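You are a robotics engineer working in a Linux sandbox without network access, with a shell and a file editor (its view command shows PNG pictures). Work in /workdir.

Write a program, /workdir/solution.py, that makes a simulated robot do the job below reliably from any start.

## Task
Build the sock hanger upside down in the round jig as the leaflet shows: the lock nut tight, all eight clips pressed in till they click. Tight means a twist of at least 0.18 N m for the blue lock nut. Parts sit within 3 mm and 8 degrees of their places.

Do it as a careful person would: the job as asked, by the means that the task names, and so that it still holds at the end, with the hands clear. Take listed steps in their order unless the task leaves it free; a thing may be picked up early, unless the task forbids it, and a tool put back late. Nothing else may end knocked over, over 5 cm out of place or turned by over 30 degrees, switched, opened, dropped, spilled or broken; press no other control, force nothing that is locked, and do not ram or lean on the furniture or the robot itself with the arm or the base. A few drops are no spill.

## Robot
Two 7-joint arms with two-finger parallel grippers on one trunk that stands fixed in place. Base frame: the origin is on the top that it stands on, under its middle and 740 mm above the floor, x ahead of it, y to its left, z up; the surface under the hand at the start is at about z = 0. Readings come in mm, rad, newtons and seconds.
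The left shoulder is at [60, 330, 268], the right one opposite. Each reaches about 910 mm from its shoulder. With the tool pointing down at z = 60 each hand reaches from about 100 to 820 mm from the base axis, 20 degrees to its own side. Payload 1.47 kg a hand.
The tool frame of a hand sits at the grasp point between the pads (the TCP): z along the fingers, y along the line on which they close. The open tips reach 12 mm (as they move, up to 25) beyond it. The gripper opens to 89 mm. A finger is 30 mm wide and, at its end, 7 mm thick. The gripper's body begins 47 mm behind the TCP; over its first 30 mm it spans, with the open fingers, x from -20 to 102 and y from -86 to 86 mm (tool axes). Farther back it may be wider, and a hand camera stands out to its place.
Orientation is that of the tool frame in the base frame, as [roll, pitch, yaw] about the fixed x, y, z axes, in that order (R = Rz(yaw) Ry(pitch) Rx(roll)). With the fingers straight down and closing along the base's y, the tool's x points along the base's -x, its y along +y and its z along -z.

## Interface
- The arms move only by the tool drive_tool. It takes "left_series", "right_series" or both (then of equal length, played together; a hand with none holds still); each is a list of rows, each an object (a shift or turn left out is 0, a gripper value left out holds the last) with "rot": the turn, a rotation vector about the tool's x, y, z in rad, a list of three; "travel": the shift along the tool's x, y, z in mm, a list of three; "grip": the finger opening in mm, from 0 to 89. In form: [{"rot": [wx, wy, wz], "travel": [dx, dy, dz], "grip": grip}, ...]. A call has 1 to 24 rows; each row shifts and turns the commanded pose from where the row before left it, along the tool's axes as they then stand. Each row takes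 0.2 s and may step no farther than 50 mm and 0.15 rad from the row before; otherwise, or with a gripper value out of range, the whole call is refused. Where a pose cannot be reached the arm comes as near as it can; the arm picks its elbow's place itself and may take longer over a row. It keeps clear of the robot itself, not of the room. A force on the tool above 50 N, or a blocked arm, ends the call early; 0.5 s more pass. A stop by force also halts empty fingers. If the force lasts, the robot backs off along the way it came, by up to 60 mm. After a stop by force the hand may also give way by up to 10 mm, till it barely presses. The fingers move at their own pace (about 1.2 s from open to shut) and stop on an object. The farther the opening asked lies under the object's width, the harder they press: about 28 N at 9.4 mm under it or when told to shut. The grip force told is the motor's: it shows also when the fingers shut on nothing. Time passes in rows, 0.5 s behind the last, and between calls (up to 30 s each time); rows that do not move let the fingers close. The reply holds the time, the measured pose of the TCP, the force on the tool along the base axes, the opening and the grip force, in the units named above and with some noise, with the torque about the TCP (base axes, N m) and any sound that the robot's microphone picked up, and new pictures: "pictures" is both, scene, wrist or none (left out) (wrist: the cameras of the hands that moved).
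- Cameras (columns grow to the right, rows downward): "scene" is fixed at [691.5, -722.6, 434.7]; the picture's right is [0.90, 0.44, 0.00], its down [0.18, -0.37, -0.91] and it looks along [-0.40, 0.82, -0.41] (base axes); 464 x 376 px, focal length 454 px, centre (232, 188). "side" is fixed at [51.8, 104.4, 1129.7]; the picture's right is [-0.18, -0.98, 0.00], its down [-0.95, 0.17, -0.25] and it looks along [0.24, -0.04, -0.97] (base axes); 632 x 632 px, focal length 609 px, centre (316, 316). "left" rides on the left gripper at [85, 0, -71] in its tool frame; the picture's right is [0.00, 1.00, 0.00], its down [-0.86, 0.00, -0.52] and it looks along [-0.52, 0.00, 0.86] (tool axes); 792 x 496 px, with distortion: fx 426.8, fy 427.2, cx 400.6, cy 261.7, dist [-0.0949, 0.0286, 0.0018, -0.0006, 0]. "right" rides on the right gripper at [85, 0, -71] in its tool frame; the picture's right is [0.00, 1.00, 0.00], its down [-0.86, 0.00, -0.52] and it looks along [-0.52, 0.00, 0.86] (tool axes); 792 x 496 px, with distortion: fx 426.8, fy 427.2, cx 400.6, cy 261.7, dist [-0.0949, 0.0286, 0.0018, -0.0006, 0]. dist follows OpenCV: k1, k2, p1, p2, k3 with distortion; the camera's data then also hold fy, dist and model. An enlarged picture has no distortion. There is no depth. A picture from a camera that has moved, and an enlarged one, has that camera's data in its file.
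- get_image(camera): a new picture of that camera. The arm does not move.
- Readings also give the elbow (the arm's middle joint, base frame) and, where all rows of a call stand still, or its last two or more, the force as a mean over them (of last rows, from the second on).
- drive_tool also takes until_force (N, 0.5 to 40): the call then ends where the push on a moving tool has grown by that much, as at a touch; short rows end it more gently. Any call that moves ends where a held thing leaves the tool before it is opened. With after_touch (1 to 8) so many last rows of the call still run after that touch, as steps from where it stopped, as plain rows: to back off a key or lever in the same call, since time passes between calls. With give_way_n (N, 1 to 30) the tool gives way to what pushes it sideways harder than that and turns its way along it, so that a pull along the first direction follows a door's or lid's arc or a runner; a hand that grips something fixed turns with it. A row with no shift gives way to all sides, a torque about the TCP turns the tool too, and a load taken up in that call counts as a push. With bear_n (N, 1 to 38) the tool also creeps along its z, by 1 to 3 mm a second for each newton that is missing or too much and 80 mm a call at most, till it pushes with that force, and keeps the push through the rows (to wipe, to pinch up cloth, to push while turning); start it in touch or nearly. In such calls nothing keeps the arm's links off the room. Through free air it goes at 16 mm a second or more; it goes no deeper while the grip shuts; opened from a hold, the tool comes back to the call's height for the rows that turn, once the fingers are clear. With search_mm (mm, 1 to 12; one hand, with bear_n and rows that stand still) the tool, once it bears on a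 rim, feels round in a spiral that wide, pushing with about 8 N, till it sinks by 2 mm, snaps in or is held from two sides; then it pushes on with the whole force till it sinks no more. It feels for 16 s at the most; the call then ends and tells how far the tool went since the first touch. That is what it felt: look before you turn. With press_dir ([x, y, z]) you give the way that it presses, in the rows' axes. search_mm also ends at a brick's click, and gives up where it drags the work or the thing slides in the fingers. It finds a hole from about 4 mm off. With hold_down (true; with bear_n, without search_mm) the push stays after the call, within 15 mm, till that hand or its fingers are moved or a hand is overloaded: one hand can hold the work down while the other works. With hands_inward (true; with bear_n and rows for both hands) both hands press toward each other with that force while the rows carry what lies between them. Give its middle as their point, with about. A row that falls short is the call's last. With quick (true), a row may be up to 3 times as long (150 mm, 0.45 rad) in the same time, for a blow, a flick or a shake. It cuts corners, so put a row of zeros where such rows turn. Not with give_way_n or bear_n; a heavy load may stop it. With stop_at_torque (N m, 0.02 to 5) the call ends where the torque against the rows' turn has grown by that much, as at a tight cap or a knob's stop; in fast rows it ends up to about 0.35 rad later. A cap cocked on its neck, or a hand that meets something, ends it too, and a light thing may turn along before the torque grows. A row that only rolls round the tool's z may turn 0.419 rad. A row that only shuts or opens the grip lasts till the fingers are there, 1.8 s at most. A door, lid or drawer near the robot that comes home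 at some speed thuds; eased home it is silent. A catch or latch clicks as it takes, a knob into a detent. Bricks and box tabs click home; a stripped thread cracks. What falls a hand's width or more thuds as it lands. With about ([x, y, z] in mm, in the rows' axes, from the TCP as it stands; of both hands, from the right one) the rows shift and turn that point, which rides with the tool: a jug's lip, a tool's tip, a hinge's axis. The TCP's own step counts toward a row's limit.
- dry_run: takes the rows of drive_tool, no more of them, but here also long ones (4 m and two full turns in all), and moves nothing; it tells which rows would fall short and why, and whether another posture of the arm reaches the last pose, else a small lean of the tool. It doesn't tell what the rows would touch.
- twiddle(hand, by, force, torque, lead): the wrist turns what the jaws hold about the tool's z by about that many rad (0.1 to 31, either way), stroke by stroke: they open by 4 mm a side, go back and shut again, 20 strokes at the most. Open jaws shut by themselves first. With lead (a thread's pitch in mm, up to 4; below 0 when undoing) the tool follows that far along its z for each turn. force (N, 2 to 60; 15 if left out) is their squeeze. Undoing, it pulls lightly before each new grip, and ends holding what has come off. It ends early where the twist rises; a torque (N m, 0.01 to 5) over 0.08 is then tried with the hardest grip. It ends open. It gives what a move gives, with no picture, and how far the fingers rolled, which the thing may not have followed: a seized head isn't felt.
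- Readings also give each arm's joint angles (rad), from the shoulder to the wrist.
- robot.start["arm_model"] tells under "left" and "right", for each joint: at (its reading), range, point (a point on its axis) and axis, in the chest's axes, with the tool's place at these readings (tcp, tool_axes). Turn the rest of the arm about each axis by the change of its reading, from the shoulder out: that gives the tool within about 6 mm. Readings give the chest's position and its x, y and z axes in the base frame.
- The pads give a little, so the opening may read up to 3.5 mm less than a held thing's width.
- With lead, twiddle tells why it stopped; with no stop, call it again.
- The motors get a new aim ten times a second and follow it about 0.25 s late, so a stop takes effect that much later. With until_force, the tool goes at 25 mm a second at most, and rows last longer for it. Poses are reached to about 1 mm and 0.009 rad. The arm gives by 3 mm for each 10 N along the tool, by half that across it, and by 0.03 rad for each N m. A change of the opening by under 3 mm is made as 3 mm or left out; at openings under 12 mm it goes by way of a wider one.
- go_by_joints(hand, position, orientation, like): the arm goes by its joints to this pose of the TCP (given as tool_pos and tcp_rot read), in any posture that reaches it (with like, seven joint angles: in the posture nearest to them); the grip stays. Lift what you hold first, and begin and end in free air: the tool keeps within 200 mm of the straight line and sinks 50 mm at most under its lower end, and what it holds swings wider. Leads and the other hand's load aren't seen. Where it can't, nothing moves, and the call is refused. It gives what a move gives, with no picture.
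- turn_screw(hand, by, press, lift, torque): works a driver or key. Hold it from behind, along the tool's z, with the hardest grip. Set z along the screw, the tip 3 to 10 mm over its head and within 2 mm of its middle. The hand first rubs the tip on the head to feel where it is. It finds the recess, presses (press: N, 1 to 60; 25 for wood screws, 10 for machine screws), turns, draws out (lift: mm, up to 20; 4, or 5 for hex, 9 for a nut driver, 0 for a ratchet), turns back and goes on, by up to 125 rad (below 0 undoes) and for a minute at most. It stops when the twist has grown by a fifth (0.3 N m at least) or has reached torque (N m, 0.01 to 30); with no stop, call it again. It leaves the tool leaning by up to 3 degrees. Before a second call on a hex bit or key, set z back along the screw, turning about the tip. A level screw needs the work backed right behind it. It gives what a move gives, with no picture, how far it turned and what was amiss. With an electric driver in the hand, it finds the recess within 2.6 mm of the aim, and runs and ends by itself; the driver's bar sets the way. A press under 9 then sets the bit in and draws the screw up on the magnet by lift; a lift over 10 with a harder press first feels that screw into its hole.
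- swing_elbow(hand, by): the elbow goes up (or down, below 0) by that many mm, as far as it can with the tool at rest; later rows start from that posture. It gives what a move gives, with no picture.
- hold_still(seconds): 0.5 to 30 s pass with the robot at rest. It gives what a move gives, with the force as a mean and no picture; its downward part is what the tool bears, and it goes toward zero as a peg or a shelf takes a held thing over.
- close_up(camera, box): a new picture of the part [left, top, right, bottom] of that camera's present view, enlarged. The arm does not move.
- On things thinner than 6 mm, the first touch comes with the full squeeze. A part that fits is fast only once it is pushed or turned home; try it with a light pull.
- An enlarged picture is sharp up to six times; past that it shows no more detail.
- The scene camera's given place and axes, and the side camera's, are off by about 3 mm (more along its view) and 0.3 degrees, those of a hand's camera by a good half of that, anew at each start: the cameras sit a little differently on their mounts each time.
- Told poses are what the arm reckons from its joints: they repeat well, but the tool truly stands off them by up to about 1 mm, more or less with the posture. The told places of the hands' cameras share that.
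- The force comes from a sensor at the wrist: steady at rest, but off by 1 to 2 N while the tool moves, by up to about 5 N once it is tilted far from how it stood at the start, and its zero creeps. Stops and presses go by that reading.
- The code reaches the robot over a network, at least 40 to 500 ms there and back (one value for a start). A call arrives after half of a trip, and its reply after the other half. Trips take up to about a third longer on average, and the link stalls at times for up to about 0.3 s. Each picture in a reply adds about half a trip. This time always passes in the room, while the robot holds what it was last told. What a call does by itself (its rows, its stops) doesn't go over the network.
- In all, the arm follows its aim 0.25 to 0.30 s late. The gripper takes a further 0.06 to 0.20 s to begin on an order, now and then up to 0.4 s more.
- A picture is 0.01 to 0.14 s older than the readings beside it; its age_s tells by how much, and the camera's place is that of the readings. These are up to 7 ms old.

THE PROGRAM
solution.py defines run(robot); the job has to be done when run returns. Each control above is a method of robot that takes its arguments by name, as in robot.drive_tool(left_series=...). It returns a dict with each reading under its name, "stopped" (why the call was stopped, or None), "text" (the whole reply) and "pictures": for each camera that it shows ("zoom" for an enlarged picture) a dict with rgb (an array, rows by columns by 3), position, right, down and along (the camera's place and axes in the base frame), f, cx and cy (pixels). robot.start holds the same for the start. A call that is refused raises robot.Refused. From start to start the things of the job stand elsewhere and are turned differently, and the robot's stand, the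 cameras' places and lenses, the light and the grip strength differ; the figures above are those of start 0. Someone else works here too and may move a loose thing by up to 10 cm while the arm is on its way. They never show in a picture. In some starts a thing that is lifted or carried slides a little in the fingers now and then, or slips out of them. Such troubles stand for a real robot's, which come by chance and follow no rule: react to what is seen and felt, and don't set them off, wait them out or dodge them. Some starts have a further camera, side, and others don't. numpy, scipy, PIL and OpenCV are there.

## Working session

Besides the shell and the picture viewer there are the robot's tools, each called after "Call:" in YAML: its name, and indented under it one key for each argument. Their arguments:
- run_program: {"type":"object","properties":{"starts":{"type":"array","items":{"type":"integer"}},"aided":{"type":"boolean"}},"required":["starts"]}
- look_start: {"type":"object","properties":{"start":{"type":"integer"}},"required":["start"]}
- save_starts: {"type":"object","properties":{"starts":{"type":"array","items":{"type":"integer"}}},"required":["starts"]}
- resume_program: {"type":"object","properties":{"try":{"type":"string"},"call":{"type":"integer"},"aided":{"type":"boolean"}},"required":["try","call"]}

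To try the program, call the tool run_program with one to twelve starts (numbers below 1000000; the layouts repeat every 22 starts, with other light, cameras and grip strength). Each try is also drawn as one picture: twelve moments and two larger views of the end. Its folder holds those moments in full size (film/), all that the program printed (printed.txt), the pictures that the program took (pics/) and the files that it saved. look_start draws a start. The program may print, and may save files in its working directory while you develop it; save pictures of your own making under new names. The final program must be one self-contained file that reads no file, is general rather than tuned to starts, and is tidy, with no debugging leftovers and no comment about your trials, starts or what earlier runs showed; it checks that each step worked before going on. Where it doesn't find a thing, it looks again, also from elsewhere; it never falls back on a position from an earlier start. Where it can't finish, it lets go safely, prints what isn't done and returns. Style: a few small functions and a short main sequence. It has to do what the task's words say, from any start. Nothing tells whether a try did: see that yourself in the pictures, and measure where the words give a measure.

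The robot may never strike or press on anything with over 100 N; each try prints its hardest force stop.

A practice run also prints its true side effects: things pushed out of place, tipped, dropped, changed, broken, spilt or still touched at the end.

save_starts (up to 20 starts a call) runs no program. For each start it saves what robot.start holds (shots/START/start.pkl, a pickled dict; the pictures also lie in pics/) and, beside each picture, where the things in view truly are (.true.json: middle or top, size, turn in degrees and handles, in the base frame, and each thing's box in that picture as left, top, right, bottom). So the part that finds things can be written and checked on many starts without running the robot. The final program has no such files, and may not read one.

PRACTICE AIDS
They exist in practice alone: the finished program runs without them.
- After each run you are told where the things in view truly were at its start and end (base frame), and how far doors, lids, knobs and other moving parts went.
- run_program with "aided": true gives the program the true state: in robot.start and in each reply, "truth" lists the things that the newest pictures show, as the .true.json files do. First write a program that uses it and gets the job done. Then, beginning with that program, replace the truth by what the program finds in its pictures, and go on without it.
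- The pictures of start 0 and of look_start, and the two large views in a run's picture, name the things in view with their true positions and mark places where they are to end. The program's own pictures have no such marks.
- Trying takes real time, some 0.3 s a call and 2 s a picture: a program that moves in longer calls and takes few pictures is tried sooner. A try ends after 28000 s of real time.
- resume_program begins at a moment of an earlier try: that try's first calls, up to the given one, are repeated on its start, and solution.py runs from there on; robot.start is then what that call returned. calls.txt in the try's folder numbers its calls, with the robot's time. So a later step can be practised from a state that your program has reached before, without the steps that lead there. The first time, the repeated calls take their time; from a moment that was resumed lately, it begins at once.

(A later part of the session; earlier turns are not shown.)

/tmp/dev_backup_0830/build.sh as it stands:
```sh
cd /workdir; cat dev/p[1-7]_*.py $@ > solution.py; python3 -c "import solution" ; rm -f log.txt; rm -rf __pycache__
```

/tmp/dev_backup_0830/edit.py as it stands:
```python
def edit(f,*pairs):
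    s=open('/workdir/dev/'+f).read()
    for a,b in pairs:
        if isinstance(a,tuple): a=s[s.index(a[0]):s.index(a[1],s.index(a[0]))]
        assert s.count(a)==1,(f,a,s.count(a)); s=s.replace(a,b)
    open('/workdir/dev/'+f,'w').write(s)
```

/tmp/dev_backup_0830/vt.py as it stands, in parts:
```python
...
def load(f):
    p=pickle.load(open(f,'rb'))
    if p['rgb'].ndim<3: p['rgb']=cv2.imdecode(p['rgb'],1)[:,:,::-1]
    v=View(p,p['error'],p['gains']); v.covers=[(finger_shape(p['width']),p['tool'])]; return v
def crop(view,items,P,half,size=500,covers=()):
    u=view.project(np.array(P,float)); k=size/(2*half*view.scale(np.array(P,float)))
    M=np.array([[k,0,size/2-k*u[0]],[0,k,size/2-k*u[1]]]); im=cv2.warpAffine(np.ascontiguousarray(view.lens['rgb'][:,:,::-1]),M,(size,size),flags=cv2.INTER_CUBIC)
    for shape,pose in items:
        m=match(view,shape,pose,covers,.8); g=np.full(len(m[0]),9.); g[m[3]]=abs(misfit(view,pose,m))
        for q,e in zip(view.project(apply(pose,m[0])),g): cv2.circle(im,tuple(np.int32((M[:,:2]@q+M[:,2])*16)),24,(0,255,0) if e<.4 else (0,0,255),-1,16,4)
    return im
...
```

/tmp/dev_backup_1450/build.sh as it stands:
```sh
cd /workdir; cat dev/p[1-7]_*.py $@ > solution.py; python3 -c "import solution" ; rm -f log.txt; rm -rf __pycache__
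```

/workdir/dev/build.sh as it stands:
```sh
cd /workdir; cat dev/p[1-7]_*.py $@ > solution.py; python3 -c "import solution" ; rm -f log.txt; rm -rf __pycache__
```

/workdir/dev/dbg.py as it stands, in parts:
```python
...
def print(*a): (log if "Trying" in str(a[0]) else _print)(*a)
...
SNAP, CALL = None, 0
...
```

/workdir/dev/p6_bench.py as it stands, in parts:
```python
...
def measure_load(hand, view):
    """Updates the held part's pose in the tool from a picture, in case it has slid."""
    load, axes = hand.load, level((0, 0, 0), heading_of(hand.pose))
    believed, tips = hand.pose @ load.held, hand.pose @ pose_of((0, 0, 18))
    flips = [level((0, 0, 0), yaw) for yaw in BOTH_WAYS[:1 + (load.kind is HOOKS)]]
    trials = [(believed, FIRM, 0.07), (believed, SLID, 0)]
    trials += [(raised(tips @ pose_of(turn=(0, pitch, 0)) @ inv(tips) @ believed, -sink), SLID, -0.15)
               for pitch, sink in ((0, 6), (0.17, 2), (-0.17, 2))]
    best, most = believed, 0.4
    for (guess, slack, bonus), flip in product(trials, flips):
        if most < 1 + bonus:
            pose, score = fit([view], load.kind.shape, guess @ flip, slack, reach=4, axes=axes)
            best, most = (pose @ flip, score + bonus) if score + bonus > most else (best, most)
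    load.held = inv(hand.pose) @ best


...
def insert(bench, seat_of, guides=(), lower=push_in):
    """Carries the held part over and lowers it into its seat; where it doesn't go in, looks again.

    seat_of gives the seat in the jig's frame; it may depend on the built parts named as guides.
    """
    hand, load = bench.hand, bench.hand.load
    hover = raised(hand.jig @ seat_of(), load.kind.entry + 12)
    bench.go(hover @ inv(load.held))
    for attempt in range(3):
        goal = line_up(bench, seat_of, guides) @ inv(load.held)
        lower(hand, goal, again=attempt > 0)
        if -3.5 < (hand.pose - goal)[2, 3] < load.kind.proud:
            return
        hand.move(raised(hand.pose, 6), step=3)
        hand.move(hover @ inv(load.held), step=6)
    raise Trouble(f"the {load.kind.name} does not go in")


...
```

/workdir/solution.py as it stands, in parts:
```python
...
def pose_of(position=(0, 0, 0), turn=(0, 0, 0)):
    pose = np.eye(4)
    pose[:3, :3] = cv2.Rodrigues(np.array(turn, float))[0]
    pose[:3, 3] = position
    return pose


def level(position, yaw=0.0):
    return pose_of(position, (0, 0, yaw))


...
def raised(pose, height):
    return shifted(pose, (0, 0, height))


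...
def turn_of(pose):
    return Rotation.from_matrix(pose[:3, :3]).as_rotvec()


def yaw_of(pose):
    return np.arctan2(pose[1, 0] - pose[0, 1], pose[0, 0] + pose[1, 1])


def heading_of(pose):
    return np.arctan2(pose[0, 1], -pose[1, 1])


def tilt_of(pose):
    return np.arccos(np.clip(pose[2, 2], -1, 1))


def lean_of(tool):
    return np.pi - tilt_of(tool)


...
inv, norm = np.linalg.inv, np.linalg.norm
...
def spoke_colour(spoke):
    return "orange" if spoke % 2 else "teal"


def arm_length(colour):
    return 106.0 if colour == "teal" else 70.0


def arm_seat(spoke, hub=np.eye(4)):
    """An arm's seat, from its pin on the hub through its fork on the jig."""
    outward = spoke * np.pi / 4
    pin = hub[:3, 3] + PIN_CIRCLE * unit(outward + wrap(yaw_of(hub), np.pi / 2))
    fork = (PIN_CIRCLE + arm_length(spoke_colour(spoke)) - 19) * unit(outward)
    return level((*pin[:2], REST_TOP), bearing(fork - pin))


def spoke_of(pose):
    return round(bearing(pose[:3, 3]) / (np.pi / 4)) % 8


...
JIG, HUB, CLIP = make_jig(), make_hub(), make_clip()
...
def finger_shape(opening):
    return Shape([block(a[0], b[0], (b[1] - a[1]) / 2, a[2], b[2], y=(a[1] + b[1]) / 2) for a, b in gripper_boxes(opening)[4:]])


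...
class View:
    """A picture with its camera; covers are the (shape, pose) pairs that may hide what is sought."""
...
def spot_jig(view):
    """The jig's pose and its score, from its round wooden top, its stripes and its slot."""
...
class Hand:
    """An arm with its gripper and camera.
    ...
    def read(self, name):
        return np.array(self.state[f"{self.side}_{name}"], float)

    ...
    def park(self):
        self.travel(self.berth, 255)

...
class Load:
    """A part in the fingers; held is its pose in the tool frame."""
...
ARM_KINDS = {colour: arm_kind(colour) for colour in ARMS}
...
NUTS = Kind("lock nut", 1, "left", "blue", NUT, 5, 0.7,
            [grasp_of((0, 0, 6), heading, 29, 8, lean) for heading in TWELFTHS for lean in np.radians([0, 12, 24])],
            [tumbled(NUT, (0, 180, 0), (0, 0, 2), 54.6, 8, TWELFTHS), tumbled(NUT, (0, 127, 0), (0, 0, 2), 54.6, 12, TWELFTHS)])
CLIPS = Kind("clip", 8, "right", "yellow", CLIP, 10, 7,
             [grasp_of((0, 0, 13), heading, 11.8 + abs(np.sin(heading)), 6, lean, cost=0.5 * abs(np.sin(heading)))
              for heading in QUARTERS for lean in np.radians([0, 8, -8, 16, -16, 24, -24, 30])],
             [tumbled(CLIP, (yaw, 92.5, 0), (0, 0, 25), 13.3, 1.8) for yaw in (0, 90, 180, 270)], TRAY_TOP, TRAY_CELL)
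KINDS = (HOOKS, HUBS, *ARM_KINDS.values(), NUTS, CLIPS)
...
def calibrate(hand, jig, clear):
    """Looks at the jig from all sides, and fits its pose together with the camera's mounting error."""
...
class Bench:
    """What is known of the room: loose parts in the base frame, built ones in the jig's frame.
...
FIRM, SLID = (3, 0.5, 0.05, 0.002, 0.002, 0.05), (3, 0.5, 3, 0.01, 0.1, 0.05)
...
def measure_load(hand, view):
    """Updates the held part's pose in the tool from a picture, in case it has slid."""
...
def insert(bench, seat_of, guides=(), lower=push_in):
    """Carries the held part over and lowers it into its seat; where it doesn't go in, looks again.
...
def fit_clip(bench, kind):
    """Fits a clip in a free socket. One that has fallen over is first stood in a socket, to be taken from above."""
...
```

View /workdir/runs/067_start103/film.png

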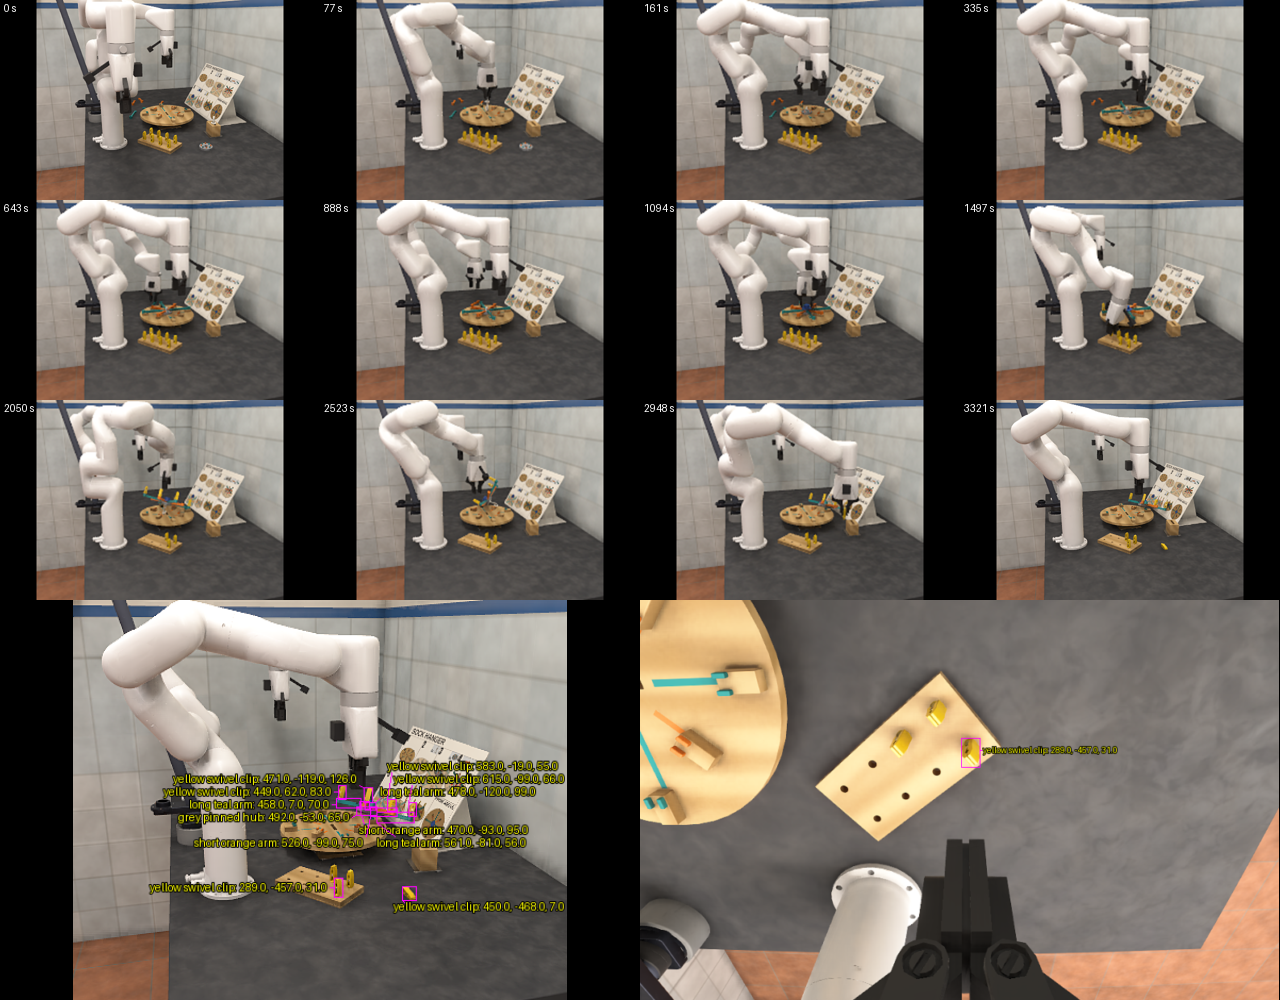

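```bash
cd /workdir; python - <<'E'
from PIL import Image, ImageDraw
ns=(810,819,826,837,929,948,998,1018,1042,1087,1136,1143)
o=Image.new('RGB',(1600,1200))
for i,n in enumerate(ns):
    m=Image.open(f'/workdir/runs/067_start103/pics/{n}_right.png').crop((200,60,600,460)); ImageDraw.Draw(m).text((5,5),str(n),fill='white'); o.paste(m,(i%4*400,i//4*400))
o.save('/tmp/v103.png')
E
awk 'NR>=735 && NR<=800 {printf "%s %s %s | ",$1,$2,substr($4,1,3)}' runs/067_start103/calls.txt
```

```text
735 1590.1 dri | 736 1592.8 dri | 737 1594.6 dri | 738 1595.7 dri | 739 1598.5 dri | 740 1598.9 dry | 741 1599.3 dry | 742 1600.8 dri | 743 1604.3 dri | 744 1605.9 dri | 745 1607.0 dri | 746 1608.9 dri | 747 1610.5 dri | 748 1612.9 dri | 749 1614.6 dri | 750 1616.2 dri | 751 1618.0 dri | 752 1622.5 dri | 753 1623.8 dri | 754 1624.9 dri | 755 1626.7 dri | 756 1628.0 dri | 757 1629.4 dri | 758 1630.8 dri | 759 1632.1 dri | 760 1633.2 dri | 761 1634.3 dri | 762 1636.0 dri | 763 1637.2 dri | 764 1638.5 dri | 765 1639.9 dri | 766 1657.4 dri | 767 1659.6 dri | 768 1661.7 dri | 769 1663.0 dri | 770 1664.1 dri | 771 1665.2 dri | 772 1666.9 dri | 773 1668.0 dri | 774 1669.1 dri | 775 1670.6 dri | 776 1688.1 dri | 777 1690.3 dri | 778 1692.4 dri | 779 1693.8 dri | 780 1694.8 dri | 781 1695.6 dry | 782 1697.0 dri | 783 1700.4 dri | 784 1702.3 dri | 785 1704.0 dri | 786 1705.4 dri | 787 1708.1 dri | 788 1709.8 dri | 789 1711.8 dri | 790 1712.1 dry | 791 1713.5 dri | 792 1715.4 dri | 793 1716.5 dri | 794 1717.0 dry | 795 1720.0 dri | 796 1721.1 dri | 797 1721.7 dry | 798 1724.6 dri | 799 1725.7 dri | 800 1726.3 dry | 
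```

View /tmp/v103.png

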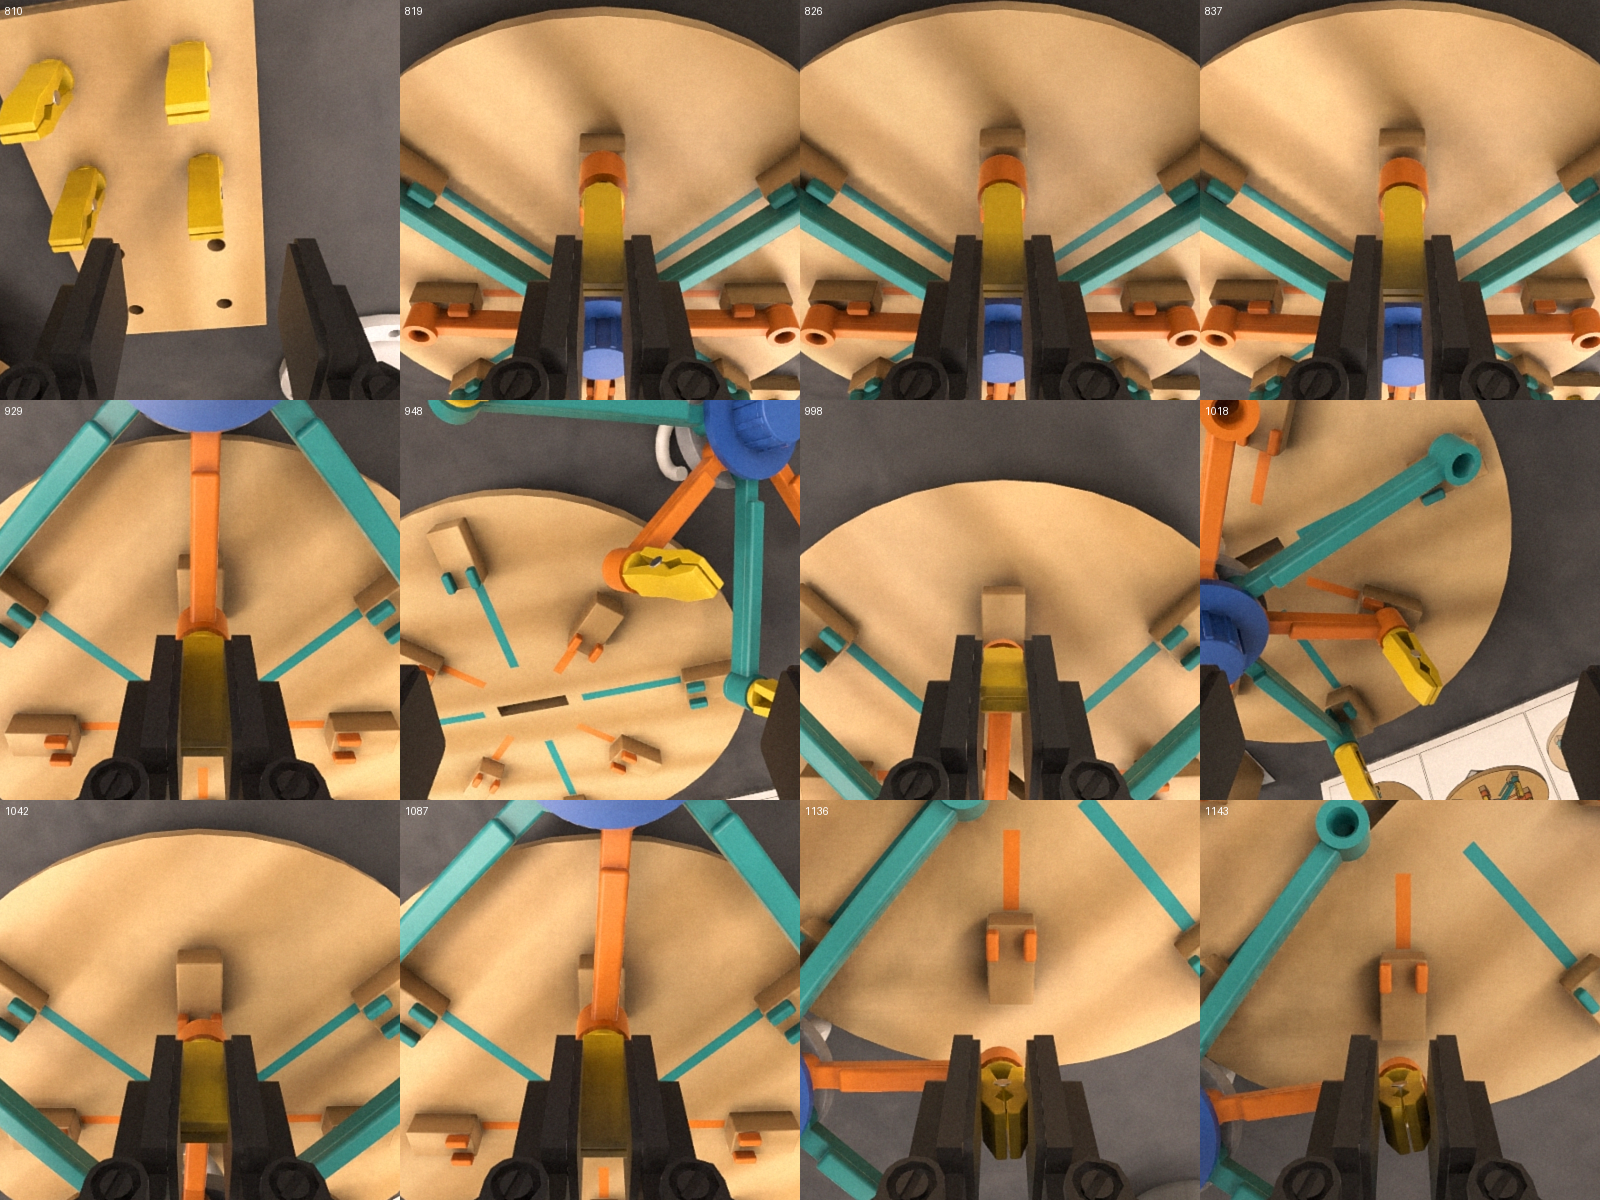

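Call:
save_starts:
  starts: [103]

```text
shots/103: start.pkl, pics/000_scene.true.json, pics/000_right.true.json, pics/000_left.true.json, pics/000_side.true.json
```

```bash
cd /workdir; sed -n '58,120p' dev/dbg.py | cut -c1-330; ls runs/067_start103/pics | grep "_right.png" | sort -n | head -16 | tr '\n' ' '
```

```text
def _snap(b):
    P = lambda ps: [(KINDS.index(p.kind), p.pose.tolist(), p.stray) for p in ps]; L = lambda x: None if x is None else np.asarray(x).tolist()
    ld = b.hand and b.hand.load
    return dict(hands={s: [L(x) for x in (h.gains, h.camera_error, h.mount, h.shoulder, h.jig)] for s, h in b.hands.items()},
        fixtures=[(_names[id(s)], L(p)) for s, p in b.fixtures], loose=P(b.loose), built=P(b.built), lost=[(KINDS.index(k), L(p)) for k, p in b.lost],
        hand=b.hand and b.hand.side, jig=L(b.jig), locked=b.locked,
        load=ld and (KINDS.index(ld.kind), L(ld.grasp.tool), float(ld.grasp.width), float(ld.grasp.opening), L(ld.held)))
_advance = advance
def advance(b):
    open("snap%04d.txt" % _n[1], "w").write(repr(_snap(b))); log("ADVANCE", _n[1], len(b.built))
    return _advance(b)
_binit = Bench.__init__
def binit(b, robot):
    if not SNAP: return _binit(b, robot)
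    A = lambda x: None if x is None else np.array(x, float); P = lambda ps: [Part(KINDS[k], A(p), s) for k, p, s in ps]
    b.vacant, b.hands, b.loose, b.built, b.lost = [], {}, P(SNAP["loose"]), P(SNAP["built"]), [(KINDS[k], A(p)) for k, p in SNAP["lost"]]
    st = robot.start if "left_tool_pos" in robot.start else robot.hold_still(seconds=0.5)
    for s, v in SNAP["hands"].items():
        h = b.hands[s] = Hand.__new__(Hand); h.robot, h.side, h.lost, h.state, h.sign = robot, s, b.lost, st, 1 if s == "left" else -1
        h.gains, h.camera_error, h.mount, h.shoulder, h.jig = map(A, v); h.berth = tool_down((330, 450 * h.sign, 280), 0); h.aim, h.load, h.heard, h.failed = h.pose, None, "", []
        h.tall = np.vstack([apply(A(p), LEAFLET.cloud[::5]) for n, p in SNAP["fixtures"] if n == "LEAFLET"] + [np.zeros((0, 3))])
    b.fixtures = [(_shapes[n], A(p)) for n, p in SNAP["fixtures"]]; b.hand, b.jig, b.locked = b.hands.get(SNAP["hand"]), A(SNAP["jig"]), SNAP["locked"]
    if SNAP["load"]:
        k, t, w, o, held = SNAP["load"]; b.hand.load = Load(KINDS[k], Grasp(A(t), w, o, 0), A(held))
    _n[1] = CALL; PRELUDE(b)
Bench.__init__ = binit
SNAP, CALL = None, 0
def PRELUDE(b): pass
def _reaches(r, h, g, *a):
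    _n[1] += 1
    if not r: log("   reaches", r, g[:3, 3], "twist %.2f lean %.0f wrist %.0f" % (h.twist(g), np.degrees(lean_of(g)), norm(h.wrist(g)[:2])))
traced(Hand, "reaches", _reaches)
_init = Trouble.__init__
def init(self, *a): _init(self, *a); log("TROUBLE", *a)
Trouble.__init__ = init
_travel = Hand.travel
def travel(self, goal, clear):
    if self.load and sys._getframe(2).f_code.co_name == "insert":
        k = self.load.kind.colour if self.load.kind.colour != "pale" else self.load.kind.name; _drop[k] = _drop.get(k, 0) + 1
        if _drop[k] in DROPS.get(k, ()):
            h = self.height_over(clear, goal); self.move(raised(self.pose, max(h - self.pose[2, 3], 0)))
            w = self.way(self.pose, raised(goal, max(h - goal[2, 3], 0)), 20, True); t = _rng.uniform(0.02, TMAX)
            if t > 1: _travel(self, goal, clear)
            else: self.move(w[int(t * (len(w) - 1))], 40, True)
            log("TEST DROP", k, t); load, self.load = self.load, None
            self.grip(self.width + 8); self.load = load; self.grip(0)
    return _travel(self, goal, clear)
Hand.travel = travel
_run = run
def run(robot):
    t = time.process_time(); _rng.seed(str(robot.start.get("left_tool_pos")))
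    try: _run(robot)
    except Exception: log(traceback.format_exc()); print("EXC", traceback.format_exc()[-250:])
    log("cpu", time.process_time() - t)
DROPS, TMAX = {}, 0.5
traced(None, "offsets", lambda r, b: log("FINAL", np.round(r, 1), [(*(p.pose - place_of(p))[:2, 3].round(1).tolist(),) for p in of_kind(b.built, NUTS)]))
traced(None, "insert", lambda r, b, s, *a, **k: log("height", (b.hand.pose @ b.hand.load.held - b.hand.jig @ s())[2, 3]))
traced(None, "run_down", lambda r, b, n: log("flange", r, n.pose[2, 3]))
_tighten = tighten
def tighten(b, n):
    T, d = [], b.hand.drive
    def drive(*a, **k): r = d(*a, **k); T.append(b.hand.read("torque")[2]); return r
    b.hand.drive = drive
000_right.png 003_right.png 007_right.png 010_right.png 012_right.png 015_right.png 017_right.png 020_right.png 022_right.png 026_right.png 034_right.png 046_right.png 057_right.png 066_right.png 077_right.png 088_right.png 
```

```bash
cd /workdir; cat > /tmp/t103.py <<'E'
import sys,glob,json,pickle,time; sys.path.insert(0,'/workdir')
import solution as S
from solution import *
from PIL import Image
np.set_printoptions(precision=2,suppress=True,linewidth=200)
run='/workdir/runs/067_start103/pics/'
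def pic(n):
    p=json.load(open(f'{run}{n:03d}_right.json')); p['rgb']=np.array(Image.open(f'{run}{n:03d}_right.png').convert('RGB')); p['position']=np.array(p['position']); return p
class R: Refused=KeyError; start=pickle.load(open('/workdir/shots/103/start.pkl','rb'))
b=Bench(R); b.hand=h=b.hands['right']
cur={}
Hand.pose=property(lambda s:cur['pose']); Hand.width=property(lambda s:cur['w']); Hand.travel=lambda *a:True
def at(n,w):
    v=View(pic(n),h.camera_error,h.gains); cur.update(pose=v.told@inv(h.mount),w=w); v.covers=[(finger_shape(w),cur['pose'])]; return v
seq=iter((7,10,12,15,17)); Hand.look=lambda s:at(next(seq),89)
jig,_=spot_jig(at(3,89)); calibrate(h,jig,120); print('jig',h.jig[:3,3],np.degrees(yaw_of(h.jig)),h.camera_error)
_fit=S.fit
def six(p): return "[%.1f %.1f %.1f | %.1f %.1f %.1f]" % (*p[:3, 3], *np.degrees(turn_of(p)))
if __name__=='__main__':
  for n in (665,672,712,719,751,789,819,826):
    v=at(n,11); tool=cur['pose']
    g=min(CLIPS.grasps,key=lambda g:tilt_of(tool@inv(g.tool))+g.cost*.001); h.load=Load(CLIPS,g,inv(g.tool)); bel=tool@h.load.held
    print(n,'lean %.0f'%np.degrees(lean_of(tool)),'believed',bel[:3,3],'tilt %.1f'%np.degrees(tilt_of(bel)))
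    def f(views,shape,guess,*a,**k):
        p,s=_fit(views,shape,guess,*a,**k); print('     %.2f'%s,six(inv(bel)@p)); return p,s
    S.fit=f; measure_load(h,v); S.fit=_fit; print('   ->',six(inv(bel)@tool@h.load.held))
    if n==819:
        ax=level((0,0,0),heading_of(tool)); res=[]
        for pitch in (-.5,-.35,-.17,0,.17,.35,.5):
            for sink in (0,4,8,12):
                tips=tool@pose_of((0,0,18)); gs=raised(tips@pose_of(turn=(0,pitch,0))@inv(tips)@bel,-sink)
                p,s=_fit([v],CLIP,gs,SLID,reach=4,axes=ax); res.append((s,pitch,sink,six(inv(bel)@p)))
        for r in sorted(res,reverse=True)[:8]: print('      try %.2f'%r[0],*r[1:])
E
timeout 200 python /tmp/t103.py; python - <<'E'
from PIL import Image, ImageDraw
ns=(665,672,712,719,751,789,819,826)
o=Image.new('RGB',(1600,600))
for i,n in enumerate(ns):
    m=Image.open(f'/workdir/runs/067_start103/pics/{n}_right.png').crop((350,130,450,430)).resize((200,600),Image.BICUBIC); ImageDraw.Draw(m).text((5,5),str(n),fill='white'); o.paste(m,(i*200,0))
o.save('/tmp/v103.png')
E
```

```text
Traceback (most recent call last):
  File "/tmp/t103.py", line 16, in <module>
    jig,_=spot_jig(at(3,89)); calibrate(h,jig,120); print('jig',h.jig[:3,3],np.degrees(yaw_of(h.jig)),h.camera_error)
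                              ~~~~~~~~~^^^^^^^^^^^
  File "/workdir/solution.py", line 954, in calibrate
    raise Trouble("the jig could not be measured")
solution.Trouble: the jig could not be measured
```

View /tmp/v103.png

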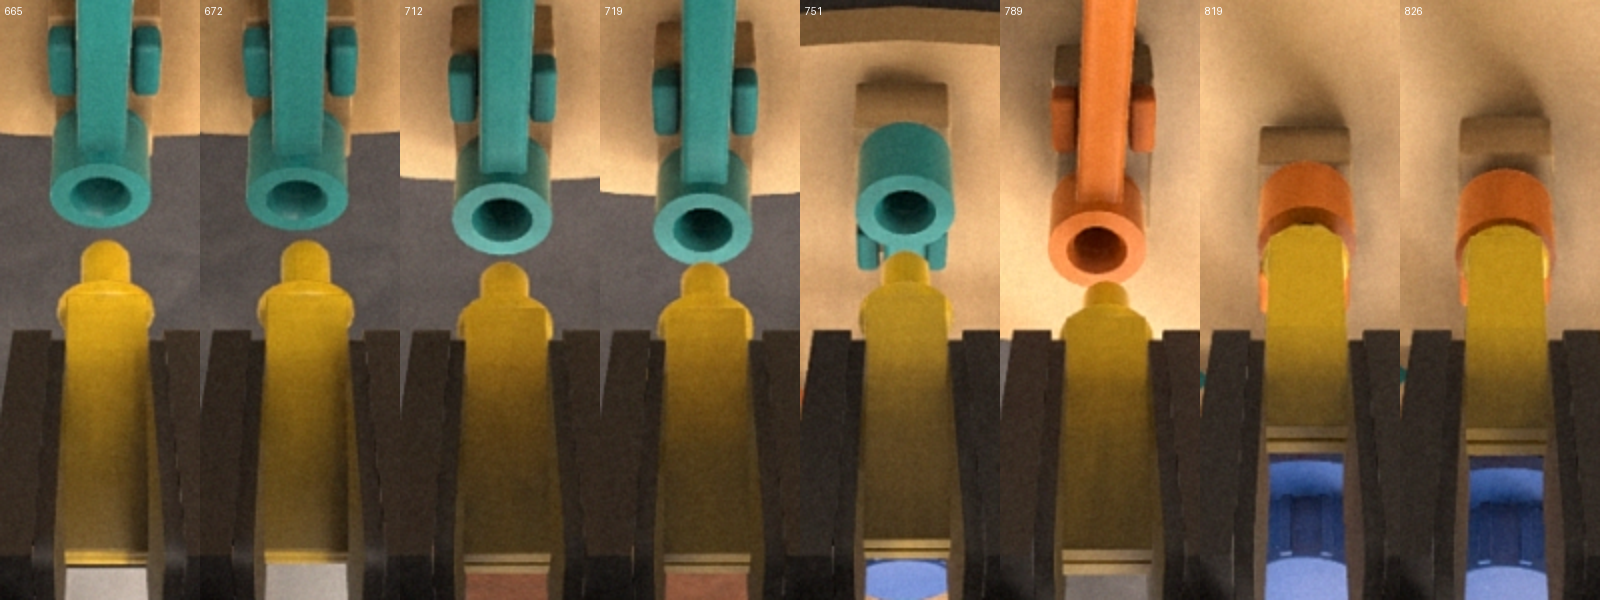

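```bash
cd /workdir; sed -i 's/seq=iter((7,10,12,15,17))/seq=iter((7,10,12,15,17))/; s/jig,_=spot_jig(at(3,89));/jig=level((365,-150,0),np.pi\/2);/' /tmp/t103.py; python - <<'E'
import json,numpy as np
for n in (3,7,10,12,15,17,20,22,26):
    p=json.load(open(f'/workdir/runs/067_start103/pics/{n:03d}_right.json')); a=np.array(p['along']); q=np.array(p['position'])
    print(n,q.round().astype(int).tolist(),(q+a*(58-q[2])/a[2])[:2].round().astype(int).tolist())
E
timeout 200 python /tmp/t103.py || (sed -i 's/seq=iter((7,10,12,15,17))/seq=iter((10,12,15,17,20))/' /tmp/t103.py; timeout 200 python /tmp/t103.py)
```

```text
3 [-17, -730, 396] [187, -730]
7 [536, -1, 398] [330, 0]
10 [310, -254, 228] [311, -150]
12 [516, -157, 279] [397, -97]
15 [515, -134, 281] [399, -201]
17 [313, -50, 221] [309, -148]
20 [269, -95, 246] [369, -150]
22 [379, -96, 428] [596, -152]
26 [576, -410, 389] [375, -409]
jig [ 364.93 -149.79    0.2 ] 90.04100290798407 [-1.03  2.22  1.64 -0.    0.   -0.  ]
665 lean 24 believed [364.58 -23.26 109.11] tilt 0.2
     0.68 [-1.6 -0.1 0.0 | -0.0 -0.0 -0.4]
     0.96 [-0.5 -0.0 0.5 | -0.0 -0.9 -0.0]
   -> [-0.5 -0.0 0.5 | -0.0 -0.9 -0.0]
672 lean 25 believed [364.23 -23.08 108.19] tilt 1.2
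     0.85 [-1.0 -0.1 -0.0 | 0.0 0.0 -0.3]
     0.93 [-1.4 -0.1 -0.2 | -0.0 -0.1 -0.3]
   -> [-1.4 -0.1 -0.2 | -0.0 -0.1 -0.3]
712 lean 16 believed [ 237.65 -150.32  109.56] tilt 0.3
     0.65 [-0.5 -0.0 -0.0 | -0.0 0.0 -0.2]
     0.74 [-2.0 -0.1 -1.1 | -0.0 2.2 -0.6]
     0.72 [-4.1 0.0 -3.6 | 0.0 2.4 -0.0]
     0.81 [-2.3 0.0 -1.8 | 0.0 -0.4 -0.0]
     0.64 [-1.9 -0.0 -0.4 | 0.0 4.5 -0.1]
   -> [-2.0 -0.1 -1.1 | -0.0 2.2 -0.6]
719 lean 14 believed [ 239.53 -149.65  109.75] tilt 2.1
     0.63 [-0.5 -0.1 0.0 | -0.0 0.0 -0.4]
     0.74 [-2.0 -0.2 -1.1 | -0.1 2.0 -0.7]
     0.69 [-4.4 -0.1 -3.8 | -0.0 2.5 -0.1]
     0.79 [-2.3 -0.1 -1.8 | -0.1 -0.4 -0.5]
     0.64 [-2.0 -0.1 -0.5 | -0.0 4.3 -0.3]
   -> [-2.0 -0.2 -1.1 | -0.1 2.0 -0.7]
751 lean 16 believed [ 492.28 -150.29  109.6 ] tilt 0.1
     0.71 [2.1 -0.2 -0.0 | -0.0 0.0 -0.8]
     0.90 [0.6 -0.1 -1.3 | -0.0 -0.4 -0.5]
   -> [0.6 -0.1 -1.3 | -0.0 -0.4 -0.5]
789 lean 8 believed [ 299.77 -215.16  109.2 ] tilt 0.3
     0.96 [0.3 -0.1 -0.0 | -0.0 -0.0 0.2]
   -> [0.3 -0.1 -0.0 | -0.0 -0.0 0.2]
819 lean 8 believed [429.27 -85.38 109.12] tilt 0.3
     0.33 [3.6 -0.1 -0.0 | -0.0 0.0 -0.2]
     0.28 [8.2 0.1 -1.3 | 0.0 -11.0 0.5]
     0.15 [1.9 0.0 -3.8 | 0.0 -4.1 -0.3]
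     0.33 [8.5 0.0 -2.0 | 0.0 -16.2 0.1]
     0.32 [-3.0 -0.1 -1.2 | -0.0 8.0 -0.2]
   -> [3.6 -0.1 -0.0 | -0.0 0.0 -0.2]
      try 0.67 0.35 12 [7.2 -0.1 -11.0 | -0.0 -18.9 -0.2]
      try 0.63 0.5 12 [7.8 -0.1 -10.7 | -0.1 -22.6 -0.4]
      try 0.59 0 12 [6.4 -0.1 -11.1 | -0.0 -11.8 -0.1]
      try 0.53 -0.17 12 [-1.5 -0.1 -13.3 | -0.0 11.1 -0.2]
      try 0.51 0.17 12 [6.3 -0.1 -11.5 | -0.1 -13.5 -0.3]
      try 0.47 0 8 [7.0 -0.0 -10.1 | -0.0 -9.8 -0.3]
      try 0.46 -0.35 12 [-4.1 -0.0 -11.8 | 0.0 16.4 -0.1]
      try 0.44 0.35 4 [8.2 0.0 -2.7 | -0.0 -21.3 -0.2]
826 lean 8 believed [427.62 -86.74 109.01] tilt 0.4
     0.32 [1.9 -0.0 -0.0 | -0.0 0.0 -0.1]
     0.38 [1.3 -0.1 -0.9 | -0.0 -0.7 -0.2]
     0.10 [-0.6 -0.1 -3.1 | -0.0 -2.0 -0.3]
     0.28 [9.5 -0.1 -0.3 | -0.1 -18.0 -0.3]
     0.27 [-4.1 0.0 -0.3 | 0.0 8.6 0.1]
   -> [0.0 0.0 0.0 | -0.0 -0.0 -0.0]
```

```bash
cd /workdir; python - <<'E'
exec(open('/workdir/dev/edit.py').read())
edit('p6_bench.py',('''    trials += [(raised(tips @ pose_of(turn=(0, pitch, 0)) @ inv(tips) @ believed, -sink), SLID, -0.15)
               for pitch, sink in ((0, 6), (0.17, 2), (-0.17, 2))]
''','''    slides = [(0.17, 2), (-0.17, 2)] + [(0, sink) for sink in np.arange(6, load.kind.shape.vertices[:, 2].max() / 2, 6)]
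    trials += [(raised(tips @ pose_of(turn=(0, pitch, 0)) @ inv(tips) @ believed, -sink), SLID, -0.15) for pitch, sink in slides]
'''),
('''    seat_of gives the seat in the jig's frame; it may depend on the built parts named as guides.
''','''    seat_of gives the seat in the jig's frame; it may depend on the built parts named as guides. A clip that has
    clicked is in, whatever the hand's height: lifting it would lift the whole hanger.
'''),
('''        if -3.5 < (hand.pose - goal)[2, 3] < load.kind.proud:
            return
''','''        if -3.5 < (hand.pose - goal)[2, 3] < load.kind.proud or load.kind is CLIPS and "snap" in hand.heard:
            return
'''))
E
sh dev/build.sh; diff /tmp/solution_067.py solution.py; sed -i 's/for sink in (0,4,8,12)/for sink in (12,15,18,21)/; s/for pitch in (-.5,-.35,-.17,0,.17,.35,.5)/for pitch in (-.17,0,.17)/' /tmp/t103.py; timeout 200 python /tmp/t103.py | grep -A19 "^819\|->" | tail -42
cat > /tmp/mk103.py <<'E'
__name__='x'; exec(open('/tmp/t103.py').read())
v=at(819,11); tool=cur['pose']; g=min(CLIPS.grasps,key=lambda g:tilt_of(tool@inv(g.tool))+g.cost*.001)
J=h.jig; L=lambda x:None if x is None else np.asarray(x).tolist(); K=KINDS.index
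arms=[(K(ARM_KINDS[spoke_colour(s)]),L(arm_seat(s)),False) for s in range(8)]
built=[(0,L(level((0,0,58))),False),(1,L(level((0,0,62))),False)]+arms+[(K(NUTS),L(level((0,0,80))),False)]
for xy in ((365,-22.5),(237.5,-150),(492.5,-150),(300,-215)):
    s=spoke_of(inv(J)@level((*xy,0))); built.append((K(CLIPS),L(arm_seat(s)@pose_of((arm_length(spoke_colour(s)),0,15))),False))
loose=[(K(CLIPS),L(level((x,y,16),np.radians(-51))),False) for x,y in ((290,-457),(299,-390),(329,-425))]
hl=b.hands['left']
snap=dict(hands={'left':[L(x) for x in (hl.gains,hl.camera_error,hl.mount,hl.shoulder,None)],'right':[L(x) for x in (h.gains,h.camera_error,h.mount,h.shoulder,J)]},
 fixtures=[('COLUMN',L(p)) for s,p in b.fixtures],loose=loose,built=built,lost=[],hand='right',jig=L(J),locked=True,load=(K(CLIPS),L(g.tool),float(g.width),float(g.opening),L(inv(g.tool))))
seat=inv(J)@tool@inv(g.tool)
open('/tmp/snap.py','w').write('CALL = 752; SNAP = %r\nSEAT=np.array(%r)\n'%(snap,L(seat))+'''
def _run(robot):
    global fetch
    b=Bench(robot); real=fetch; fetch=lambda *a: SEAT; go=Bench.go; Bench.go=lambda *a: None
    try: fit_clip(b, CLIPS); print("fitted; heard", b.hand.heard)
    except Trouble as t: print("trouble", t, "heard", b.hand.heard)
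    Bench.go=go; fetch=real
    if not b.hand.load: b.hand.park()
''')
E
timeout 100 python /tmp/mk103.py; cat > /tmp/onlyA.py <<'E'
_ml=measure_load
def measure_load(hand, view):
    hand.load.held = hand.load.held @ pose_of((3.6,0,0))
E
sh dev/build.sh dev/dbg.py /tmp/snap.py; python -c "import ast;ast.parse(open('solution.py').read())"
```

```text
1362,1363c1362,1363
<     trials += [(raised(tips @ pose_of(turn=(0, pitch, 0)) @ inv(tips) @ believed, -sink), SLID, -0.15)
<                for pitch, sink in ((0, 6), (0.17, 2), (-0.17, 2))]
---
>     slides = [(0.17, 2), (-0.17, 2)] + [(0, sink) for sink in np.arange(6, load.kind.shape.vertices[:, 2].max() / 2, 6)]
>     trials += [(raised(tips @ pose_of(turn=(0, pitch, 0)) @ inv(tips) @ believed, -sink), SLID, -0.15) for pitch, sink in slides]
1405c1405,1406
<     seat_of gives the seat in the jig's frame; it may depend on the built parts named as guides.
---
>     seat_of gives the seat in the jig's frame; it may depend on the built parts named as guides. A clip that has
>     clicked is in, whatever the hand's height: lifting it would lift the whole hanger.
1413c1414
<         if -3.5 < (hand.pose - goal)[2, 3] < load.kind.proud:
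---
>         if -3.5 < (hand.pose - goal)[2, 3] < load.kind.proud or load.kind is CLIPS and "snap" in hand.heard:
719 lean 14 believed [ 239.53 -149.65  109.75] tilt 2.1
     0.63 [-0.5 -0.1 0.0 | -0.0 0.0 -0.4]
     0.74 [-2.0 -0.2 -1.1 | -0.1 2.0 -0.7]
     0.79 [-2.3 -0.1 -1.8 | -0.1 -0.4 -0.5]
     0.64 [-2.0 -0.1 -0.5 | -0.0 4.3 -0.3]
     0.69 [-4.4 -0.1 -3.8 | -0.0 2.5 -0.1]
     0.08 [0.3 0.1 -12.2 | 0.1 -1.3 0.3]
     0.20 [-2.5 -0.1 -18.4 | -0.0 6.0 -0.2]
   -> [-2.0 -0.2 -1.1 | -0.1 2.0 -0.7]
751 lean 16 believed [ 492.28 -150.29  109.6 ] tilt 0.1
     0.71 [2.1 -0.2 -0.0 | -0.0 0.0 -0.8]
     0.90 [0.6 -0.1 -1.3 | -0.0 -0.4 -0.5]
   -> [0.6 -0.1 -1.3 | -0.0 -0.4 -0.5]
789 lean 8 believed [ 299.77 -215.16  109.2 ] tilt 0.3
     0.96 [0.3 -0.1 -0.0 | -0.0 -0.0 0.2]
   -> [0.3 -0.1 -0.0 | -0.0 -0.0 0.2]
819 lean 8 believed [429.27 -85.38 109.12] tilt 0.3
     0.33 [3.6 -0.1 -0.0 | -0.0 0.0 -0.2]
     0.28 [8.2 0.1 -1.3 | 0.0 -11.0 0.5]
     0.33 [8.5 0.0 -2.0 | 0.0 -16.2 0.1]
     0.32 [-3.0 -0.1 -1.2 | -0.0 8.0 -0.2]
     0.15 [1.9 0.0 -3.8 | 0.0 -4.1 -0.3]
     0.59 [6.4 -0.1 -11.1 | -0.0 -11.8 -0.1]
     0.80 [2.1 -0.1 -17.4 | -0.0 -1.6 -0.5]
   -> [2.1 -0.1 -17.4 | -0.0 -1.6 -0.5]
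      try 0.80 0.17 15 [2.6 -0.1 -17.0 | -0.1 -1.8 -0.5]
      try 0.80 0 18 [2.1 -0.1 -17.4 | -0.0 -1.6 -0.5]
      try 0.80 0 15 [2.6 -0.1 -16.5 | -0.0 -0.5 -0.3]
      try 0.80 -0.17 15 [2.8 -0.1 -15.9 | 0.0 0.7 -0.2]
      try 0.78 -0.17 21 [1.6 -0.1 -17.8 | 0.0 -1.4 -0.4]
      try 0.75 -0.17 18 [2.2 -0.1 -16.7 | 0.0 -0.0 -0.0]
      try 0.74 0 21 [1.4 -0.1 -18.6 | -0.0 -3.0 -0.3]
      try 0.73 0.17 18 [1.9 -0.1 -18.2 | -0.0 -3.3 -0.4]
826 lean 8 believed [427.62 -86.74 109.01] tilt 0.4
     0.32 [1.9 -0.0 -0.0 | -0.0 0.0 -0.1]
     0.38 [1.3 -0.1 -0.9 | -0.0 -0.7 -0.2]
     0.28 [9.5 -0.1 -0.3 | -0.1 -18.0 -0.3]
     0.27 [-4.1 0.0 -0.3 | 0.0 8.6 0.1]
     0.10 [-0.6 -0.1 -3.1 | -0.0 -2.0 -0.3]
     0.46 [3.4 -0.1 -14.0 | 0.0 -1.9 -0.2]
     0.73 [2.6 -0.1 -16.7 | 0.0 -3.7 -0.2]
   -> [2.6 -0.1 -16.7 | 0.0 -3.7 -0.2]
jig [ 364.93 -149.79    0.2 ] 90.04100290798407 [-1.03  2.22  1.64 -0.    0.   -0.  ]
```

Call:
resume_program:
  try: "067_start103"
  call: 752
  aided: false

```text
start 103: the program ran to its end; ended at 1653 s after 16 calls; force stops 0; side effects: none; picture: runs/069_start103/film.png
truly, at the start (base frame, mm): white hanger hook middle [552.0, -341.0, 50.0], turned -91.0 degrees; grey pinned hub middle [458.0, -471.0, 9.0], turned -62.0 degrees; long teal arm middle [125.0, -10.0, 8.0], turned -95.0 degrees; short orange arm middle [114.0, 179.0, 8.0], turned -105.0 degrees; long teal arm middle [206.0, 17.0, 8.0], turned -113.0 degrees; short orange arm middle [299.0, 281.0, 8.0], turned -86.0 degrees; long teal arm middle [306.0, 66.0, 8.0], turned -71.0 degrees; short orange arm middle [245.0, 238.0, 8.0], turned -108.0 degrees; long teal arm middle [363.0, 53.0, 8.0], turned -94.0 degrees; short orange arm middle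 [422.0, 183.0, 8.0], turned -114.0 degrees; yellow swivel clip middle [202.0, -350.0, 31.0], turned -51.0 degrees; yellow swivel clip middle [231.0, -386.0, 31.0], turned -51.0 degrees; yellow swivel clip middle [260.0, -421.0, 31.0], turned -51.0 degrees; yellow swivel clip middle [290.0, -457.0, 31.0], turned -51.0 degrees; yellow swivel clip middle [241.0, -319.0, 31.0], turned -51.0 degrees; yellow swivel clip middle [270.0, -354.0, 31.0], turned -51.0 degrees
truly, at the end (base frame, mm): white hanger hook middle [365.0, -151.0, 50.0], turned -88.0 degrees; grey pinned hub middle [365.0, -150.0, 71.0], turned 4.0 degrees; long teal arm middle [366.0, -226.0, 80.0], turned -91.0 degrees; short orange arm middle [406.0, -190.0, 80.0], turned -46.0 degrees; long teal arm middle [364.0, -75.0, 80.0], turned 89.0 degrees; short orange arm middle [405.0, -109.0, 80.0], turned 45.0 degrees; long teal arm middle [289.0, -151.0, 80.0], turned 179.0 degrees; short orange arm middle [325.0, -191.0, 80.0], turned -138.0 degrees; long teal arm middle [440.0, -149.0, 80.0], turned 0.0 degrees; short orange arm middle [324.0, -110.0, 80.0], turned 133.0 degrees; yellow swivel clip middle [365.0, -22.0, 102.0], turned -90.0 degrees; yellow swivel clip middle [237.0, -150.0, 102.0], turned 0.0 degrees; yellow swivel clip middle [430.0, -85.0, 102.0], turned 44.0 degrees; yellow swivel clip middle [289.0, -457.0, 31.0], turned -50.0 degrees; yellow swivel clip middle [492.0, -149.0, 102.0], turned 1.0 degrees; yellow swivel clip middle [299.0, -215.0, 102.0], turned 45.0 degrees
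fitted; heard heard: snap
```

```bash
cd /workdir; sh dev/build.sh; diff /tmp/solution_067.py solution.py | grep -c '^[<>]'; grep -c "development only\|SNAP\|pickle" solution.py; python -c "import solution; print('ok')"; cat runs/069_start103/log.txt | cut -c1-200 | tail -22; uptime
```

```text
9
0
ok
look v001 right 1623.6 [432.4 -83.2 191.3] hd 45 J [ 0.   0.1  0.6  2.  -0.1  1.2 -0.1]
   fit measure_load CLIP 0.00 n21 d [0.00 0.00 0.00 | -0.00 -0.00 -0.00]
   fit measure_load CLIP 0.00 n21 d [0.00 0.00 0.00 | -0.00 -0.00 -0.00]
   fit measure_load CLIP 0.22 n37 d [4.23 -0.04 -2.48 | -0.03 -3.95 -0.08]
   fit measure_load CLIP 0.34 n32 d [1.93 0.25 -2.49 | -0.08 1.93 0.79]
   fit measure_load CLIP 0.24 n39 d [5.62 0.10 -1.58 | -0.00 -7.26 0.61]
   fit measure_load CLIP 0.63 n56 d [3.75 0.23 -2.77 | -0.02 -2.94 1.31]
   fit measure_load CLIP 0.78 n58 d [0.84 0.27 -0.99 | 0.00 -0.21 1.19]
   fit measure JIG 1.00 n267 d [0.05 -0.12 -0.02 | 0.00 0.00 -0.03]
   fit measure orange 0.69 n117 d [0.21 -0.99 0.00 | -0.00 0.00 0.25]
   over [ 0.26  0.62 11.85] [-0.02 -0.25  0.2 ]
  . r 1630.8 drive 7 {'until_force': 4} [433.1 -83.5 146.6] F [-0.2 -0.3  0.9] T [0.07 0.03 0.  ] w 12.0 J3 0.6 stopped in row 7 (right hand): TOUCH
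height 0.55
  . r 1632.9 drive 6 {'bear_n': 12, 'give_way_n': 1.5} [433.4 -82.7 145.2] F [-1.6 -0.7 11.5] T [ 0.14  0.06 -0.03] w 12.0 J3 0.6 heard: snap
  . r 1635.0 drive 6 {'bear_n': 1, 'give_way_n': 1} [432.2 -83.7 145.4] F [ 0.8 -0.2  0.9] T [ 0.14 -0.04  0.  ] w 12.0 J3 0.6 
  . r 1637.1 drive 6 {'bear_n': 1, 'give_way_n': 1} [432.3 -83.6 145.3] F [-0.2 -0.9  2.8] T [ 0.09  0.03 -0.01] w 12.0 J3 0.6 
  . r 1642.3 drive 9 {'until_force': 12} [436.  -78.8 188.8] F [ 0.5 -0.3  0.3] T [ 0.07  0.06 -0.02] w 17.9 J3 0.6 
look v002 right 1645.0 [435.9 -78.6 189. ] hd 44 J [ 0.   0.1  0.6  2.  -0.1  1.2 -0.1]
   fit measure JIG 0.98 n244 d [-0.21 0.01 0.00 | -0.00 -0.00 -0.02]
   fit measure CLIP 0.75 n75 d [-0.09 -0.05 0.00 | 0.00 -0.00 0.59]
BUILT clip [64.60 -64.68 87.00 | 0.00 -0.00 -44.31]
cpu 0.59
 21:20:52 up 1 day, 17:59,  0 users,  load average: 0.00, 0.01, 0.00
```

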